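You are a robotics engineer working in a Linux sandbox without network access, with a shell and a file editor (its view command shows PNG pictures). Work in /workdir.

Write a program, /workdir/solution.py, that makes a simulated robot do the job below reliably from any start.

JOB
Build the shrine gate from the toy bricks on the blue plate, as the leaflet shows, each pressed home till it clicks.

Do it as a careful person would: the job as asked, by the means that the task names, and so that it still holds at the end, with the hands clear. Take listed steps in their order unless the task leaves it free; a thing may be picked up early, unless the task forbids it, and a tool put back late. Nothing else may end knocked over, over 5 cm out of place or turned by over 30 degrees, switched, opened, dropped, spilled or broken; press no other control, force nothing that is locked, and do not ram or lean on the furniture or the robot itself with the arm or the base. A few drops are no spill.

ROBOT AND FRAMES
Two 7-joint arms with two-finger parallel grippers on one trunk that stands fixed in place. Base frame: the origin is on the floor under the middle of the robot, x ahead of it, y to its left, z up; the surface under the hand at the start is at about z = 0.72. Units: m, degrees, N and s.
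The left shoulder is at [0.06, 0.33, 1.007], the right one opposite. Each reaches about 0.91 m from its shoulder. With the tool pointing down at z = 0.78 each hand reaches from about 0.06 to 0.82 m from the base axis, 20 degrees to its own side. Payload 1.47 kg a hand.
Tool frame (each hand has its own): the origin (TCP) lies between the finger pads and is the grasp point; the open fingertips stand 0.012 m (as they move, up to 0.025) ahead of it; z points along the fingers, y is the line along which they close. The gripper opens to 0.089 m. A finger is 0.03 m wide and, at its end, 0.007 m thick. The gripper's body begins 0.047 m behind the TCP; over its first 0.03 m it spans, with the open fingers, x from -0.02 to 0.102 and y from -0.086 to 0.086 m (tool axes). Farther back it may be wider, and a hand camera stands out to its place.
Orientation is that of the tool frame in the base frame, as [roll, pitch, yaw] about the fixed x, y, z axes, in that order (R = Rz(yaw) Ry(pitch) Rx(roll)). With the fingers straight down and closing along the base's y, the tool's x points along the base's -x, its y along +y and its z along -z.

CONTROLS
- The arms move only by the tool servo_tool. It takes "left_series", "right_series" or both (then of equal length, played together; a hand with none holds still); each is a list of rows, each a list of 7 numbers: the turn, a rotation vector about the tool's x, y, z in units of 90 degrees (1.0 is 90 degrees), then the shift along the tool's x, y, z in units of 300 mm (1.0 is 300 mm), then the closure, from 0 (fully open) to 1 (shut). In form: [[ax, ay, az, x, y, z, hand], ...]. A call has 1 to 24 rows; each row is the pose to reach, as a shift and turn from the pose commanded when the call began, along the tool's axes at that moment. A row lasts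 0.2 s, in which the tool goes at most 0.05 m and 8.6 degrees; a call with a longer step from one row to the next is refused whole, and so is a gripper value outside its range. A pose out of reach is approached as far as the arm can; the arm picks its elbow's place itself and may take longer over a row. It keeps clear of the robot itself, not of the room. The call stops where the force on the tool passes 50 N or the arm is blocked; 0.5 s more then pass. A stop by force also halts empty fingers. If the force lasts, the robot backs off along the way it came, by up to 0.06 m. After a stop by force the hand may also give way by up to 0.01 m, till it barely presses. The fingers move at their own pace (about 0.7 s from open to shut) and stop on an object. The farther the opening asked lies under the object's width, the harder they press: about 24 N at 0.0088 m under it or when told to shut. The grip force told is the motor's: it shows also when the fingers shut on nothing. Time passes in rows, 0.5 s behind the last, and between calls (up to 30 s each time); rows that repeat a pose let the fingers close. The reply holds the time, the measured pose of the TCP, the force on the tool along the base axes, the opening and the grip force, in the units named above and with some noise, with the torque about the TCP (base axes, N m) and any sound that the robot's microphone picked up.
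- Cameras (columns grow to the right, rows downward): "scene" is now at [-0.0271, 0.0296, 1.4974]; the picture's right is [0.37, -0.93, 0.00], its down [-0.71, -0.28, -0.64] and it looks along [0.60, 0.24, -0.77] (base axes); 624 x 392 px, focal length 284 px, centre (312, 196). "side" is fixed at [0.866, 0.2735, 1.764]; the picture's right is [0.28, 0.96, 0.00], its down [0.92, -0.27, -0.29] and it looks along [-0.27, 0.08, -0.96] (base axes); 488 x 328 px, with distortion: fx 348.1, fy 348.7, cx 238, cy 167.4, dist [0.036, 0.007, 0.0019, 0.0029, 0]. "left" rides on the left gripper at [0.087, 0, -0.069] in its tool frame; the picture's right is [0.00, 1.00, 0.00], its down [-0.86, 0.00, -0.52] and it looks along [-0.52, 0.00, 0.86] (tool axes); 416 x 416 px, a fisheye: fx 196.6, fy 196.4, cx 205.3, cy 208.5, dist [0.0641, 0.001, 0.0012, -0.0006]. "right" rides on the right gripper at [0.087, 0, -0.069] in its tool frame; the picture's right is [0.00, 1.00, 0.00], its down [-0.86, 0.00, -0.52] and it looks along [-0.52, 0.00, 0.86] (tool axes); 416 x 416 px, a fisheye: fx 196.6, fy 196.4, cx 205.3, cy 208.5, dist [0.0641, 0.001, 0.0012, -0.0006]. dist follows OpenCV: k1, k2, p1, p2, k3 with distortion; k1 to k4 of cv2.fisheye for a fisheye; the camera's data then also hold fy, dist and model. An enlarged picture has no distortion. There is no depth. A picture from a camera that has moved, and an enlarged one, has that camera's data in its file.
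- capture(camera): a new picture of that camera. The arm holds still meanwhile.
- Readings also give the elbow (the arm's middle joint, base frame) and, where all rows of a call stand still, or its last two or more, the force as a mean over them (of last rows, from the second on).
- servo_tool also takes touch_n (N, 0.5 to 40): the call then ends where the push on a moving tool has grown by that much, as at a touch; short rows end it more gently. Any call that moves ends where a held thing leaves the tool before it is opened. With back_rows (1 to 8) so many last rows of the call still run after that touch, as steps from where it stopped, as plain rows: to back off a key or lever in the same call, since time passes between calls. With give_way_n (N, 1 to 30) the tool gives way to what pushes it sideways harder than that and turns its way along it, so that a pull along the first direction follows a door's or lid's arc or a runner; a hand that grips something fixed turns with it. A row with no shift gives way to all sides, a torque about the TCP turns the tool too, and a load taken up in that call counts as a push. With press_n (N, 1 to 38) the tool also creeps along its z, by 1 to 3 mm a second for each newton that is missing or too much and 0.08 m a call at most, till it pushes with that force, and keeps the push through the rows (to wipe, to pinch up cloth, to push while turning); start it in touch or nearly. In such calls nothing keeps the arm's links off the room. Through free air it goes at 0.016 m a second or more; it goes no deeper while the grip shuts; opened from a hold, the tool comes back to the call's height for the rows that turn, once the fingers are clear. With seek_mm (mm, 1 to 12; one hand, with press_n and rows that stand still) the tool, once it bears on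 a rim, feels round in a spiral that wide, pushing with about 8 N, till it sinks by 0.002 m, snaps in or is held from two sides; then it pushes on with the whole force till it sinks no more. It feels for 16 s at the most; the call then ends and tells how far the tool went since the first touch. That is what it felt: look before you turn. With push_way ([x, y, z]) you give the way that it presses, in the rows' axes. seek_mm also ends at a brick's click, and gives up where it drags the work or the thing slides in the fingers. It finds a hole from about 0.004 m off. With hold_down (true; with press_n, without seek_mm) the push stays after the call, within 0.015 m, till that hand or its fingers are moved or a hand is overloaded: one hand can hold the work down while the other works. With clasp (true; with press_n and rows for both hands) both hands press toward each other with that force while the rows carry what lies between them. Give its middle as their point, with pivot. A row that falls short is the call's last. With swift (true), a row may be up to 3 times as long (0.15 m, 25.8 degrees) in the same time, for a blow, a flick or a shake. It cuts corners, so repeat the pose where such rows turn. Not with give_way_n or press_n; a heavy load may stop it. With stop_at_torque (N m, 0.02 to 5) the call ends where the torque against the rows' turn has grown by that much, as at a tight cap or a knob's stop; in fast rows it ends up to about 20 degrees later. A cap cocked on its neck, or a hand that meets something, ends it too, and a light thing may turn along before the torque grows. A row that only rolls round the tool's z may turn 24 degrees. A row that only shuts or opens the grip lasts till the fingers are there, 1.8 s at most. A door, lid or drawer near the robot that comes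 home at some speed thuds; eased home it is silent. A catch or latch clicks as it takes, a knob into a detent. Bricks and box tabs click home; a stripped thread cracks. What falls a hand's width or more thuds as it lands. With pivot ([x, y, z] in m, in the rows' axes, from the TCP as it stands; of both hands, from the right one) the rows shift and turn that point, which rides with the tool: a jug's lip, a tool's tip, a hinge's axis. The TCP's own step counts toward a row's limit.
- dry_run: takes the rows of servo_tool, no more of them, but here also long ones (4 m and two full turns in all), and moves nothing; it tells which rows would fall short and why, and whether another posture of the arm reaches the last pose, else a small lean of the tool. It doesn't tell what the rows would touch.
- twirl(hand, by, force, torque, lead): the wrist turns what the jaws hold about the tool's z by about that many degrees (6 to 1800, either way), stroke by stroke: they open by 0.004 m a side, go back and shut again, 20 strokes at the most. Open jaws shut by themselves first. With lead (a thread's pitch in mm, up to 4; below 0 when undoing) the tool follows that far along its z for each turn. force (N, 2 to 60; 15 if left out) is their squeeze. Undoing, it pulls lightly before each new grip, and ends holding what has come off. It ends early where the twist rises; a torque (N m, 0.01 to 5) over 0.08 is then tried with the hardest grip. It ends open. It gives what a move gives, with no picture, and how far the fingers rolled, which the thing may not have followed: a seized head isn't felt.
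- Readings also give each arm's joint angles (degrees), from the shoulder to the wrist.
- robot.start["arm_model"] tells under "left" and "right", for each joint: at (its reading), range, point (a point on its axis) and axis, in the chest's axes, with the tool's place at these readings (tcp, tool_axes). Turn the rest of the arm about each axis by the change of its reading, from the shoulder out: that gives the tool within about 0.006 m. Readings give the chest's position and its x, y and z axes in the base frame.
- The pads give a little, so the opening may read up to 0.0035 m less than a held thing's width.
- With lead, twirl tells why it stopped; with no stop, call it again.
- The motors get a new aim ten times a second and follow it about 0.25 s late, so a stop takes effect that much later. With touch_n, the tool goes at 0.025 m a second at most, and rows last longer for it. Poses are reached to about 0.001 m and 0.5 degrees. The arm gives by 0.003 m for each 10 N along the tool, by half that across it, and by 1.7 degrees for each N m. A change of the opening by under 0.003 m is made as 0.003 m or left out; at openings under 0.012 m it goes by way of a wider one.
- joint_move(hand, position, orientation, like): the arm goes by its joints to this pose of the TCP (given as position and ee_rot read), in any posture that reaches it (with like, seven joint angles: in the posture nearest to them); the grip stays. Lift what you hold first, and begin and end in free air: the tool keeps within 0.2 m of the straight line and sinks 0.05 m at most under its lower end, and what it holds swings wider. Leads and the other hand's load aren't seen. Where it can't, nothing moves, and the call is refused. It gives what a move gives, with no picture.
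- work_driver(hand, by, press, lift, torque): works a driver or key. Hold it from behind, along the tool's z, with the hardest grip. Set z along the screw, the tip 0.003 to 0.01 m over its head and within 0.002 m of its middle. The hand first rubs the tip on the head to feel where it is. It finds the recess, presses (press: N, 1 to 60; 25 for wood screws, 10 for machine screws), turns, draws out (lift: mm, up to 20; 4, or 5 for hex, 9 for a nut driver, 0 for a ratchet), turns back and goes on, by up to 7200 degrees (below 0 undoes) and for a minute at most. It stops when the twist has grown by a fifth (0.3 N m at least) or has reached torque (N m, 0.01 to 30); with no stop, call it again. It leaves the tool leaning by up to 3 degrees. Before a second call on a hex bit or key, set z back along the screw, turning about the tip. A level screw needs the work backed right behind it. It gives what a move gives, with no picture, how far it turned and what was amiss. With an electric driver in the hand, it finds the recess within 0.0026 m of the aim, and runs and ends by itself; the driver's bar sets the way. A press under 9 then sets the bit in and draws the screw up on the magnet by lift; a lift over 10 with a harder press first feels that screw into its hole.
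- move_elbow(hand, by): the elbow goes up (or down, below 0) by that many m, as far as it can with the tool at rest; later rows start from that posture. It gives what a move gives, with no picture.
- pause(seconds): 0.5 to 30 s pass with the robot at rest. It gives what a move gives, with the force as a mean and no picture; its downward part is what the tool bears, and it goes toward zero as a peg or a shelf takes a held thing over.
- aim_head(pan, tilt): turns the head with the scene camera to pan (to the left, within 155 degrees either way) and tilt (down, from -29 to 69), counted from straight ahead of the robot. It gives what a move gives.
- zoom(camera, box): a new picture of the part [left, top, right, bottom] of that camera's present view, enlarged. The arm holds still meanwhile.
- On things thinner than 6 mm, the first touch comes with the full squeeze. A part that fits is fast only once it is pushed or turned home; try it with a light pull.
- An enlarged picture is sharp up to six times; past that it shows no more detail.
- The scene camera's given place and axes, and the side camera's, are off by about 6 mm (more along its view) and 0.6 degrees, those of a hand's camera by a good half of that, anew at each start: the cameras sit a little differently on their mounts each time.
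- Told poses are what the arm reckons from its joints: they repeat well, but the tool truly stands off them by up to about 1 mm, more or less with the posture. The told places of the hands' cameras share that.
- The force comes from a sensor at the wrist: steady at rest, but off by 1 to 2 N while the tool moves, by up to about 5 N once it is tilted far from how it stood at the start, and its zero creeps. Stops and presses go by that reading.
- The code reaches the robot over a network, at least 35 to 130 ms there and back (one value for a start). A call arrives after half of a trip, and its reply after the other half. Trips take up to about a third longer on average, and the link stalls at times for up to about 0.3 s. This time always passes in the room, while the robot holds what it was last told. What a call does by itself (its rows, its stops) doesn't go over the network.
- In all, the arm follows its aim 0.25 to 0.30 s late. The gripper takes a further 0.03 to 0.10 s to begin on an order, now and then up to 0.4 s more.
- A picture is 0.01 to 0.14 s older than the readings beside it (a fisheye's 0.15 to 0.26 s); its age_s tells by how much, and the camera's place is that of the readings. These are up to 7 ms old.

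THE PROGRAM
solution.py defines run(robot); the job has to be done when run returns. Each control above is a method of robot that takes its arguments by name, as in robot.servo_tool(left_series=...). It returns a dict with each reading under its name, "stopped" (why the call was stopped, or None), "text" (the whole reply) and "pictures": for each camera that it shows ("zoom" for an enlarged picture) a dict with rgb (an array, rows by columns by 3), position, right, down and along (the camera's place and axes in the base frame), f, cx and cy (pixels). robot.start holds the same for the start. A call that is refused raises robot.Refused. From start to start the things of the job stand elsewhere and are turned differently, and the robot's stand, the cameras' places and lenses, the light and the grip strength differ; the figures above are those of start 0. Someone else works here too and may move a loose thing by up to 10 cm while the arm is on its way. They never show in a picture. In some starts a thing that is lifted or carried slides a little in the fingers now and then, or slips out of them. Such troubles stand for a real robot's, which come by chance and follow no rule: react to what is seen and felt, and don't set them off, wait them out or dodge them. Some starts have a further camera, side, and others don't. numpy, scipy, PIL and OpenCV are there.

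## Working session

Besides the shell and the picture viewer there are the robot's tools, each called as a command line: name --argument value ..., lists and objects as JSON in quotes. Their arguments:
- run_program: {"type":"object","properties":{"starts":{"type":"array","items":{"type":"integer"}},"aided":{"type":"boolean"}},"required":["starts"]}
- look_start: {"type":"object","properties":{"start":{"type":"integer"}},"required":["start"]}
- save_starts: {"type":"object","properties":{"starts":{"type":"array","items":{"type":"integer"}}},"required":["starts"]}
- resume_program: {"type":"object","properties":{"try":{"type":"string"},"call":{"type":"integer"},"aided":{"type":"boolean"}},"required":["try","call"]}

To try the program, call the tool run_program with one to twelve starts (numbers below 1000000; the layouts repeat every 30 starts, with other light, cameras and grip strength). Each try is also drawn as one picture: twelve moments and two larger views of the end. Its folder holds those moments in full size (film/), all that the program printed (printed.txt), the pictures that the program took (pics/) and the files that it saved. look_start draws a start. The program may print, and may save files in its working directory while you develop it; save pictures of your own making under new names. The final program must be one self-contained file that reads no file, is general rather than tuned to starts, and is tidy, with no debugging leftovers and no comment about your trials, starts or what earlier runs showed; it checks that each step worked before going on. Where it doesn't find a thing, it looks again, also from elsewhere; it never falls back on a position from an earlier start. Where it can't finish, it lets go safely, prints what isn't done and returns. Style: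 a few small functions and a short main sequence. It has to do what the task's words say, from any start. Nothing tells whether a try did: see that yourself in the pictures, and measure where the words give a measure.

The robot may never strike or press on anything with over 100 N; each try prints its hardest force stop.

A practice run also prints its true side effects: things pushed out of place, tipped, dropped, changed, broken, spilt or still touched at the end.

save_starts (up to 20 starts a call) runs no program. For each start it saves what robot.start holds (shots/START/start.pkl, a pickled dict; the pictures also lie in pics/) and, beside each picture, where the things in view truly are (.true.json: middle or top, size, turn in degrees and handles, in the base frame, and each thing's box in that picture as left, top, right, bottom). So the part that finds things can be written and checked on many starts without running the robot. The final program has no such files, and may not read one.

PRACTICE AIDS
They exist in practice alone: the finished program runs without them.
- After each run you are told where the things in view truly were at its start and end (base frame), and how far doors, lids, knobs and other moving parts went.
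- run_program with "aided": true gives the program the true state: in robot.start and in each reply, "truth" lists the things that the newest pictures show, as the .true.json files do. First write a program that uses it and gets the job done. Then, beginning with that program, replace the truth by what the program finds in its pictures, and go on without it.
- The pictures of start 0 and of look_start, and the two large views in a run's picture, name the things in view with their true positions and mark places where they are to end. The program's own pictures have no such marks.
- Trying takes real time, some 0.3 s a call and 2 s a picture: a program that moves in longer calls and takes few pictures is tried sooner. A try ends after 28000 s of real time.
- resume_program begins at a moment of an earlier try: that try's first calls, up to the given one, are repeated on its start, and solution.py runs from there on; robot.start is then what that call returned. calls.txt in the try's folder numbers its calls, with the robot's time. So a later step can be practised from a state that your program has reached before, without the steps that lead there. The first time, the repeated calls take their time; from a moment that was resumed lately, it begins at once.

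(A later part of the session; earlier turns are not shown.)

```bash
cd /workdir; sed -n 28,80p runs/008_start0/solution.py; python3 - <<'E'
import pickle,numpy as np
np.set_printoptions(precision=2,suppress=True,linewidth=170)
j=pickle.load(open('runs/008_start0/jit.pkl','rb'));print(type(j),len(j));
for r in j[:45]: print(r)
E
```

```text
def pose(yaw,lean=0,az=0):
    return Rot.from_rotvec(-lean*np.array([-np.sin(az),np.cos(az),0])).as_matrix()@frame(yaw)
def run(robot):
    log=[]
    def shot(tag,box=None):
        r=robot.zoom(camera='left',box=box) if box else robot.capture(camera='left')
        log.append((tag,list(r['pictures'].values())[0],r.get('truth'),L.p,L.R))
    L=Arm(robot,'left');Rr=Arm(robot,'right')
    S=np.array([.06,.33,0]);S2=S*[1,-1,1]
    d=Rr.p-S2;a=np.arctan2(d[1],d[0]);Q=Rot.from_rotvec([0,0,-a-0.1]).as_matrix()
    Rr.go((S2+Q@d)*[1,1,0]+[0,0,1.08],Q@Rr.R)
    L.r=Rr.r
    L.go(L.p*[1,1,0]+[0,0,1.1])
    L.go([0.56,0.45,1.1],frame(np.radians(100)))
    for az in (25,0,-25):
        a=np.radians(az)
        L.go(S+[0.57*np.cos(a),0.57*np.sin(a),1.04],pose(a,np.radians(20),a))
        shot('survey')
        shot('surveyz',[95,70,315,290])
    b=[t for t in robot.start['truth'] if t['name']=='blue base plate'][0]
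    c=np.array(b['centre']);a=np.radians(b['yaw'])
    for yaw,z,lean in ((a-np.pi,0.86,0),(a-np.pi/2,0.86,0.35),(a,0.84,0)):
        L.go([c[0],c[1],z],pose(yaw,lean,0),hand=0)
        shot('calib',[115,70,295,250])
    pickle.dump(log,open('log.pkl','wb'))
    if abs(robot.start['left_position'][0]-0.3759)<0.002:
        rng=np.random.default_rng(0);cp,cR=L.p,L.R;out=[]
        p0,R0=cp,cR
        for k in range(60):
            tp=p0+rng.normal(size=3)*[0.001,0.001,0.001]*(1 if k%20<10 else 0.3)+[0,0,0.01*(k%2)*(k>=40)]; tR=R0@Rot.from_rotvec([0,0,rng.normal()*0.01]).as_matrix()
            row=list(Rot.from_matrix(cR.T@tR).as_rotvec()/(np.pi/2))+list(cR.T@(tp-cp)/0.3)+[0]
            L.r=robot.servo_tool(left_series=[row]);cp,cR=tp,tR
            out.append((tp,tR,L.p,L.R,L.r['left_joint angles']))
        pickle.dump(out,open('jit.pkl','wb'))
<class 'list'> 60
(array([0.7 , 0.36, 0.84]), array([[-0.33,  0.94, -0.  ],
       [ 0.94,  0.33,  0.  ],
       [ 0.  , -0.  , -1.  ]]), array([0.7 , 0.37, 0.84]), array([[-0.34,  0.94, -0.  ],
       [ 0.94,  0.34,  0.  ],
       [ 0.  , -0.  , -1.  ]]), [1.4, 40.0, -6.4, 81.4, 4.6, 59.0, 103.9])
(array([0.7 , 0.37, 0.84]), array([[-0.33,  0.95, -0.  ],
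       [ 0.95,  0.33,  0.  ],
       [ 0.  , -0.  , -1.  ]]), array([0.69, 0.37, 0.84]), array([[-0.33,  0.94, -0.  ],
       [ 0.94,  0.33,  0.  ],
       [ 0.  , -0.  , -1.  ]]), [1.3, 39.8, -6.3, 81.5, 4.5, 59.1, 103.3])
(array([0.69, 0.36, 0.84]), array([[-0.34,  0.94, -0.  ],
       [ 0.94,  0.34,  0.  ],
       [ 0.  , -0.  , -1.  ]]), array([0.69, 0.36, 0.84]), array([[-0.34,  0.94, -0.  ],
       [ 0.94,  0.34,  0.  ],
       [ 0.  , -0.  , -1.  ]]), [1.6, 39.9, -6.4, 81.7, 4.6, 58.8, 104.0])
(array([0.69, 0.36, 0.84]), array([[-0.34,  0.94, -0.  ],
       [ 0.94,  0.34,  0.  ],
       [ 0.  , -0.  , -1.  ]]), array([0.69, 0.37, 0.84]), array([[-0.35,  0.94, -0.  ],
       [ 0.94,  0.35,  0.  ],
       [ 0.  , -0.  , -1.  ]]), [1.6, 39.6, -6.5, 82.3, 4.7, 58.5, 104.4])
(array([0.7 , 0.36, 0.84]), array([[-0.33,  0.95, -0.  ],
       [ 0.95,  0.33,  0.  ],
       [ 0.  , -0.  , -1.  ]]), array([0.69, 0.37, 0.84]), array([[-0.33,  0.94, -0.  ],
       [ 0.94,  0.33,  0.  ],
       [ 0.  , -0.  , -1.  ]]), [1.4, 39.8, -6.3, 81.5, 4.6, 59.0, 103.4])
(array([0.7 , 0.37, 0.84]), array([[-0.33,  0.94, -0.  ],
       [ 0.94,  0.33,  0.  ],
       [ 0.  , -0.  , -1.  ]]), array([0.7 , 0.37, 0.84]), array([[-0.34,  0.94, -0.  ],
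       [ 0.94,  0.34,  0.  ],
       [ 0.  , -0.  , -1.  ]]), [1.3, 40.1, -6.4, 81.3, 4.7, 59.0, 103.7])
(array([0.7 , 0.37, 0.84]), array([[-0.34,  0.94, -0.  ],
       [ 0.94,  0.34,  0.  ],
       [ 0.  , -0.  , -1.  ]]), array([0.7 , 0.37, 0.84]), array([[-0.35,  0.94, -0.  ],
       [ 0.94,  0.35,  0.  ],
       [ 0.  , -0.  , -1.  ]]), [1.5, 40.1, -6.5, 81.3, 4.8, 59.0, 104.3])
(array([0.7 , 0.37, 0.84]), array([[-0.34,  0.94, -0.  ],
       [ 0.94,  0.34,  0.  ],
       [ 0.  , -0.  , -1.  ]]), array([0.69, 0.37, 0.84]), array([[-0.35,  0.94, -0.  ],
       [ 0.94,  0.35,  0.  ],
       [ 0.  , -0.  , -1.  ]]), [1.5, 39.9, -6.5, 81.6, 4.7, 58.8, 104.3])
(array([0.7 , 0.37, 0.84]), array([[-0.33,  0.94, -0.  ],
       [ 0.94,  0.33,  0.  ],
       [ 0.  , -0.  , -1.  ]]), array([0.69, 0.37, 0.84]), array([[-0.34,  0.94, -0.  ],
       [ 0.94,  0.34,  0.  ],
       [ 0.  , -0.  , -1.  ]]), [1.4, 39.9, -6.4, 81.6, 4.7, 59.0, 103.8])
(array([0.69, 0.36, 0.84]), array([[-0.32,  0.95, -0.  ],
       [ 0.95,  0.32,  0.  ],
       [ 0.  , -0.  , -1.  ]]), array([0.69, 0.37, 0.84]), array([[-0.33,  0.95, -0.  ],
       [ 0.95,  0.33,  0.  ],
       [ 0.  , -0.  , -1.  ]]), [1.4, 39.9, -6.3, 81.6, 4.6, 59.0, 103.1])
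(array([0.7 , 0.37, 0.84]), array([[-0.33,  0.94, -0.  ],
       [ 0.94,  0.33,  0.  ],
       [ 0.  , -0.  , -1.  ]]), array([0.69, 0.37, 0.84]), array([[-0.33,  0.94, -0.  ],
       [ 0.94,  0.33,  0.  ],
       [ 0.  , -0.  , -1.  ]]), [1.4, 39.9, -6.4, 81.6, 4.7, 59.0, 103.6])
(array([0.7 , 0.37, 0.84]), array([[-0.32,  0.95, -0.  ],
       [ 0.95,  0.32,  0.  ],
       [ 0.  , -0.  , -1.  ]]), array([0.7 , 0.37, 0.84]), array([[-0.32,  0.95, -0.  ],
       [ 0.95,  0.32,  0.  ],
       [ 0.  , -0.  , -1.  ]]), [1.4, 39.9, -6.3, 81.5, 4.5, 59.0, 103.0])
(array([0.7 , 0.37, 0.84]), array([[-0.35,  0.94, -0.  ],
       [ 0.94,  0.35,  0.  ],
       [ 0.  , -0.  , -1.  ]]), array([0.7 , 0.37, 0.84]), array([[-0.35,  0.94, -0.  ],
       [ 0.94,  0.35,  0.  ],
       [ 0.  , -0.  , -1.  ]]), [1.5, 40.1, -6.6, 81.2, 4.8, 59.1, 104.5])
(array([0.7 , 0.37, 0.84]), array([[-0.33,  0.94, -0.  ],
       [ 0.94,  0.33,  0.  ],
       [ 0.  , -0.  , -1.  ]]), array([0.69, 0.37, 0.84]), array([[-0.34,  0.94, -0.  ],
       [ 0.94,  0.34,  0.  ],
       [ 0.  , -0.  , -1.  ]]), [1.5, 40.0, -6.5, 81.6, 4.7, 58.8, 103.7])
(array([0.7 , 0.37, 0.84]), array([[-0.34,  0.94, -0.  ],
       [ 0.94,  0.34,  0.  ],
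       [ 0.  , -0.  , -1.  ]]), array([0.69, 0.37, 0.84]), array([[-0.35,  0.94, -0.  ],
       [ 0.94,  0.35,  0.  ],
       [ 0.  , -0.  , -1.  ]]), [1.6, 39.9, -6.6, 81.6, 4.8, 58.8, 104.2])
(array([0.7 , 0.36, 0.84]), array([[-0.34,  0.94, -0.  ],
       [ 0.94,  0.34,  0.  ],
       [ 0.  , -0.  , -1.  ]]), array([0.7 , 0.37, 0.84]), array([[-0.35,  0.94, -0.  ],
       [ 0.94,  0.35,  0.  ],
       [ 0.  , -0.  , -1.  ]]), [1.6, 39.9, -6.6, 81.5, 4.8, 58.9, 104.3])
(array([0.7 , 0.37, 0.84]), array([[-0.32,  0.95, -0.  ],
       [ 0.95,  0.32,  0.  ],
       [ 0.  , -0.  , -1.  ]]), array([0.69, 0.37, 0.84]), array([[-0.33,  0.94, -0.  ],
       [ 0.94,  0.33,  0.  ],
       [ 0.  , -0.  , -1.  ]]), [1.4, 39.9, -6.4, 81.6, 4.6, 58.9, 103.3])
(array([0.7 , 0.36, 0.84]), array([[-0.33,  0.94, -0.  ],
       [ 0.94,  0.33,  0.  ],
       [ 0.  , -0.  , -1.  ]]), array([0.7 , 0.37, 0.84]), array([[-0.33,  0.94, -0.  ],
       [ 0.94,  0.33,  0.  ],
       [ 0.  , -0.  , -1.  ]]), [1.5, 39.9, -6.4, 81.5, 4.6, 58.9, 103.4])
(array([0.7 , 0.36, 0.84]), array([[-0.35,  0.94, -0.  ],
       [ 0.94,  0.35,  0.  ],
       [ 0.  , -0.  , -1.  ]]), array([0.7 , 0.37, 0.84]), array([[-0.35,  0.94, -0.  ],
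       [ 0.94,  0.35,  0.  ],
       [ 0.  , -0.  , -1.  ]]), [1.7, 40.0, -6.7, 81.5, 4.8, 58.9, 104.6])
(array([0.7 , 0.37, 0.84]), array([[-0.32,  0.95, -0.  ],
       [ 0.95,  0.32,  0.  ],
       [ 0.  , -0.  , -1.  ]]), array([0.69, 0.37, 0.84]), array([[-0.32,  0.95, -0.  ],
       [ 0.95,  0.32,  0.  ],
       [ 0.  , -0.  , -1.  ]]), [1.4, 39.9, -6.4, 81.6, 4.6, 58.9, 103.0])
(array([0.7 , 0.36, 0.84]), array([[-0.35,  0.94, -0.  ],
       [ 0.94,  0.35,  0.  ],
       [ 0.  , -0.  , -1.  ]]), array([0.7 , 0.37, 0.84]), array([[-0.35,  0.94, -0.  ],
       [ 0.94,  0.35,  0.  ],
       [ 0.  , -0.  , -1.  ]]), [1.7, 40.0, -6.7, 81.5, 4.9, 58.8, 104.5])
(array([0.69, 0.37, 0.84]), array([[-0.32,  0.95, -0.  ],
       [ 0.95,  0.32,  0.  ],
       [ 0.  , -0.  , -1.  ]]), array([0.69, 0.37, 0.84]), array([[-0.33,  0.94, -0.  ],
       [ 0.94,  0.33,  0.  ],
       [ 0.  , -0.  , -1.  ]]), [1.5, 39.6, -6.5, 82.0, 4.7, 58.8, 103.2])
(array([0.69, 0.37, 0.84]), array([[-0.32,  0.95, -0.  ],
       [ 0.95,  0.32,  0.  ],
       [ 0.  , -0.  , -1.  ]]), array([0.69, 0.37, 0.84]), array([[-0.33,  0.94, -0.  ],
       [ 0.94,  0.33,  0.  ],
       [ 0.  , -0.  , -1.  ]]), [1.4, 39.9, -6.5, 81.8, 4.7, 58.8, 103.1])
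(array([0.7 , 0.36, 0.84]), array([[-0.33,  0.95, -0.  ],
       [ 0.95,  0.33,  0.  ],
       [ 0.  , -0.  , -1.  ]]), array([0.69, 0.37, 0.84]), array([[-0.33,  0.94, -0.  ],
       [ 0.94,  0.33,  0.  ],
       [ 0.  , -0.  , -1.  ]]), [1.6, 39.9, -6.5, 81.5, 4.7, 59.0, 103.3])
(array([0.7 , 0.36, 0.84]), array([[-0.35,  0.94, -0.  ],
       [ 0.94,  0.35,  0.  ],
       [ 0.  , -0.  , -1.  ]]), array([0.7 , 0.37, 0.84]), array([[-0.35,  0.94, -0.  ],
       [ 0.94,  0.35,  0.  ],
       [ 0.  , -0.  , -1.  ]]), [1.8, 40.1, -6.8, 81.6, 4.9, 58.7, 104.7])
(array([0.7 , 0.37, 0.84]), array([[-0.35,  0.94, -0.  ],
       [ 0.94,  0.35,  0.  ],
       [ 0.  , -0.  , -1.  ]]), array([0.7 , 0.37, 0.84]), array([[-0.35,  0.94, -0.  ],
       [ 0.94,  0.35,  0.  ],
       [ 0.  , -0.  , -1.  ]]), [1.6, 40.2, -6.8, 81.2, 5.0, 59.0, 104.5])
(array([0.7 , 0.36, 0.84]), array([[-0.33,  0.94, -0.  ],
       [ 0.94,  0.33,  0.  ],
       [ 0.  , -0.  , -1.  ]]), array([0.7 , 0.37, 0.84]), array([[-0.34,  0.94, -0.  ],
       [ 0.94,  0.34,  0.  ],
       [ 0.  , -0.  , -1.  ]]), [1.7, 40.1, -6.6, 81.3, 4.8, 59.0, 103.8])
(array([0.69, 0.37, 0.84]), array([[-0.33,  0.94, -0.  ],
       [ 0.94,  0.33,  0.  ],
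       [ 0.  , -0.  , -1.  ]]), array([0.69, 0.37, 0.84]), array([[-0.34,  0.94, -0.  ],
       [ 0.94,  0.34,  0.  ],
       [ 0.  , -0.  , -1.  ]]), [1.6, 39.5, -6.6, 82.3, 4.8, 58.6, 103.7])
(array([0.7 , 0.37, 0.84]), array([[-0.34,  0.94, -0.  ],
       [ 0.94,  0.34,  0.  ],
       [ 0.  , -0.  , -1.  ]]), array([0.7 , 0.37, 0.84]), array([[-0.35,  0.94, -0.  ],
       [ 0.94,  0.35,  0.  ],
       [ 0.  , -0.  , -1.  ]]), [1.7, 40.0, -6.7, 81.4, 4.9, 59.0, 104.2])
(array([0.7 , 0.37, 0.84]), array([[-0.32,  0.95, -0.  ],
       [ 0.95,  0.32,  0.  ],
       [ 0.  , -0.  , -1.  ]]), array([0.7 , 0.37, 0.84]), array([[-0.33,  0.94, -0.  ],
       [ 0.94,  0.33,  0.  ],
       [ 0.  , -0.  , -1.  ]]), [1.5, 40.3, -6.5, 80.9, 4.8, 59.2, 103.2])
(array([0.7 , 0.37, 0.84]), array([[-0.35,  0.94, -0.  ],
       [ 0.94,  0.35,  0.  ],
       [ 0.  , -0.  , -1.  ]]), array([0.7 , 0.37, 0.84]), array([[-0.35,  0.94, -0.  ],
       [ 0.94,  0.35,  0.  ],
       [ 0.  , -0.  , -1.  ]]), [0.0, 40.0, -4.5, 81.3, 3.2, 59.0, 105.4])
(array([0.7 , 0.36, 0.84]), array([[-0.33,  0.94, -0.  ],
       [ 0.94,  0.33,  0.  ],
       [ 0.  , -0.  , -1.  ]]), array([0.7 , 0.37, 0.84]), array([[-0.34,  0.94, -0.  ],
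       [ 0.94,  0.34,  0.  ],
       [ 0.  ,  0.  , -1.  ]]), [-0.1, 39.9, -4.4, 81.4, 3.1, 58.9, 104.7])
(array([0.7 , 0.36, 0.84]), array([[-0.33,  0.94, -0.  ],
       [ 0.94,  0.33,  0.  ],
       [ 0.  , -0.  , -1.  ]]), array([0.7 , 0.37, 0.84]), array([[-0.34,  0.94, -0.  ],
       [ 0.94,  0.34,  0.  ],
       [ 0.  , -0.  , -1.  ]]), [-0.1, 39.9, -4.4, 81.4, 3.1, 58.9, 104.7])
(array([0.7 , 0.37, 0.84]), array([[-0.33,  0.95, -0.  ],
       [ 0.95,  0.33,  0.  ],
       [ 0.  , -0.  , -1.  ]]), array([0.7 , 0.37, 0.84]), array([[-0.33,  0.94, -0.  ],
       [ 0.94,  0.33,  0.  ],
       [ 0.  , -0.  , -1.  ]]), [-0.1, 39.9, -4.3, 81.4, 3.1, 58.9, 104.2])
(array([0.7 , 0.37, 0.84]), array([[-0.32,  0.95, -0.  ],
       [ 0.95,  0.32,  0.  ],
       [ 0.  , -0.  , -1.  ]]), array([0.7 , 0.37, 0.84]), array([[-0.33,  0.94, -0.  ],
       [ 0.94,  0.33,  0.  ],
       [ 0.  , -0.  , -1.  ]]), [-0.1, 39.9, -4.3, 81.4, 3.1, 58.9, 104.2])
(array([0.7 , 0.37, 0.84]), array([[-0.33,  0.94, -0.  ],
       [ 0.94,  0.33,  0.  ],
       [ 0.  , -0.  , -1.  ]]), array([0.7 , 0.37, 0.84]), array([[-0.34,  0.94, -0.  ],
       [ 0.94,  0.34,  0.  ],
       [ 0.  , -0.  , -1.  ]]), [-0.1, 39.9, -4.4, 81.4, 3.1, 58.9, 104.7])
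(array([0.7 , 0.36, 0.84]), array([[-0.34,  0.94, -0.  ],
       [ 0.94,  0.34,  0.  ],
       [ 0.  , -0.  , -1.  ]]), array([0.7 , 0.37, 0.84]), array([[-0.34,  0.94, -0.  ],
       [ 0.94,  0.34,  0.  ],
       [ 0.  , -0.  , -1.  ]]), [-0.1, 39.9, -4.4, 81.4, 3.1, 58.9, 104.7])
(array([0.7 , 0.37, 0.84]), array([[-0.33,  0.94, -0.  ],
       [ 0.94,  0.33,  0.  ],
       [ 0.  , -0.  , -1.  ]]), array([0.7 , 0.37, 0.84]), array([[-0.34,  0.94, -0.  ],
       [ 0.94,  0.34,  0.  ],
       [ 0.  , -0.  , -1.  ]]), [-0.1, 39.9, -4.4, 81.4, 3.1, 58.9, 104.7])
(array([0.7 , 0.36, 0.84]), array([[-0.35,  0.94, -0.  ],
       [ 0.94,  0.35,  0.  ],
       [ 0.  , -0.  , -1.  ]]), array([0.7 , 0.37, 0.84]), array([[-0.35,  0.94, -0.  ],
       [ 0.94,  0.35,  0.  ],
       [ 0.  , -0.  , -1.  ]]), [0.1, 39.9, -4.5, 81.4, 3.3, 58.9, 105.4])
(array([0.7 , 0.37, 0.84]), array([[-0.36,  0.93, -0.  ],
       [ 0.93,  0.36,  0.  ],
       [ 0.  , -0.  , -1.  ]]), array([0.7 , 0.37, 0.84]), array([[-0.36,  0.93, -0.  ],
       [ 0.93,  0.36,  0.  ],
       [ 0.  , -0.  , -1.  ]]), [0.1, 40.0, -4.6, 81.4, 3.3, 58.9, 105.8])
(array([0.7 , 0.36, 0.84]), array([[-0.34,  0.94, -0.  ],
       [ 0.94,  0.34,  0.  ],
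       [ 0.  , -0.  , -1.  ]]), array([0.7 , 0.37, 0.84]), array([[-0.34,  0.94, -0.  ],
       [ 0.94,  0.34,  0.  ],
       [ 0.  , -0.  , -1.  ]]), [0.1, 40.0, -4.4, 81.3, 3.2, 58.9, 105.0])
(array([0.7 , 0.37, 0.85]), array([[-0.35,  0.94, -0.  ],
       [ 0.94,  0.35,  0.  ],
       [ 0.  , -0.  , -1.  ]]), array([0.7 , 0.37, 0.85]), array([[-0.35,  0.94, -0.  ],
       [ 0.94,  0.35,  0.  ],
       [ 0.  , -0.  , -1.  ]]), [0.1, 39.6, -4.6, 80.3, 3.3, 60.4, 105.4])
(array([0.7 , 0.37, 0.84]), array([[-0.34,  0.94, -0.  ],
       [ 0.94,  0.34,  0.  ],
       [ 0.  , -0.  , -1.  ]]), array([0.7 , 0.37, 0.84]), array([[-0.34,  0.94, -0.  ],
       [ 0.94,  0.34,  0.  ],
       [ 0.  , -0.  , -1.  ]]), [0.0, 40.2, -4.6, 80.7, 3.3, 59.3, 104.8])
(array([0.7 , 0.37, 0.85]), array([[-0.34,  0.94, -0.  ],
       [ 0.94,  0.34,  0.  ],
       [ 0.  , -0.  , -1.  ]]), array([0.7 , 0.37, 0.85]), array([[-0.34,  0.94, -0.  ],
       [ 0.94,  0.34,  0.  ],
       [ 0.  , -0.  , -1.  ]]), [0.1, 39.3, -4.7, 80.6, 3.2, 60.3, 104.9])
(array([0.69, 0.37, 0.84]), array([[-0.34,  0.94, -0.  ],
       [ 0.94,  0.34,  0.  ],
       [ 0.  , -0.  , -1.  ]]), array([0.69, 0.37, 0.84]), array([[-0.34,  0.94, -0.  ],
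       [ 0.94,  0.34,  0.  ],
       [ 0.  , -0.  , -1.  ]]), [0.1, 39.7, -4.7, 82.1, 3.4, 58.4, 104.8])
```

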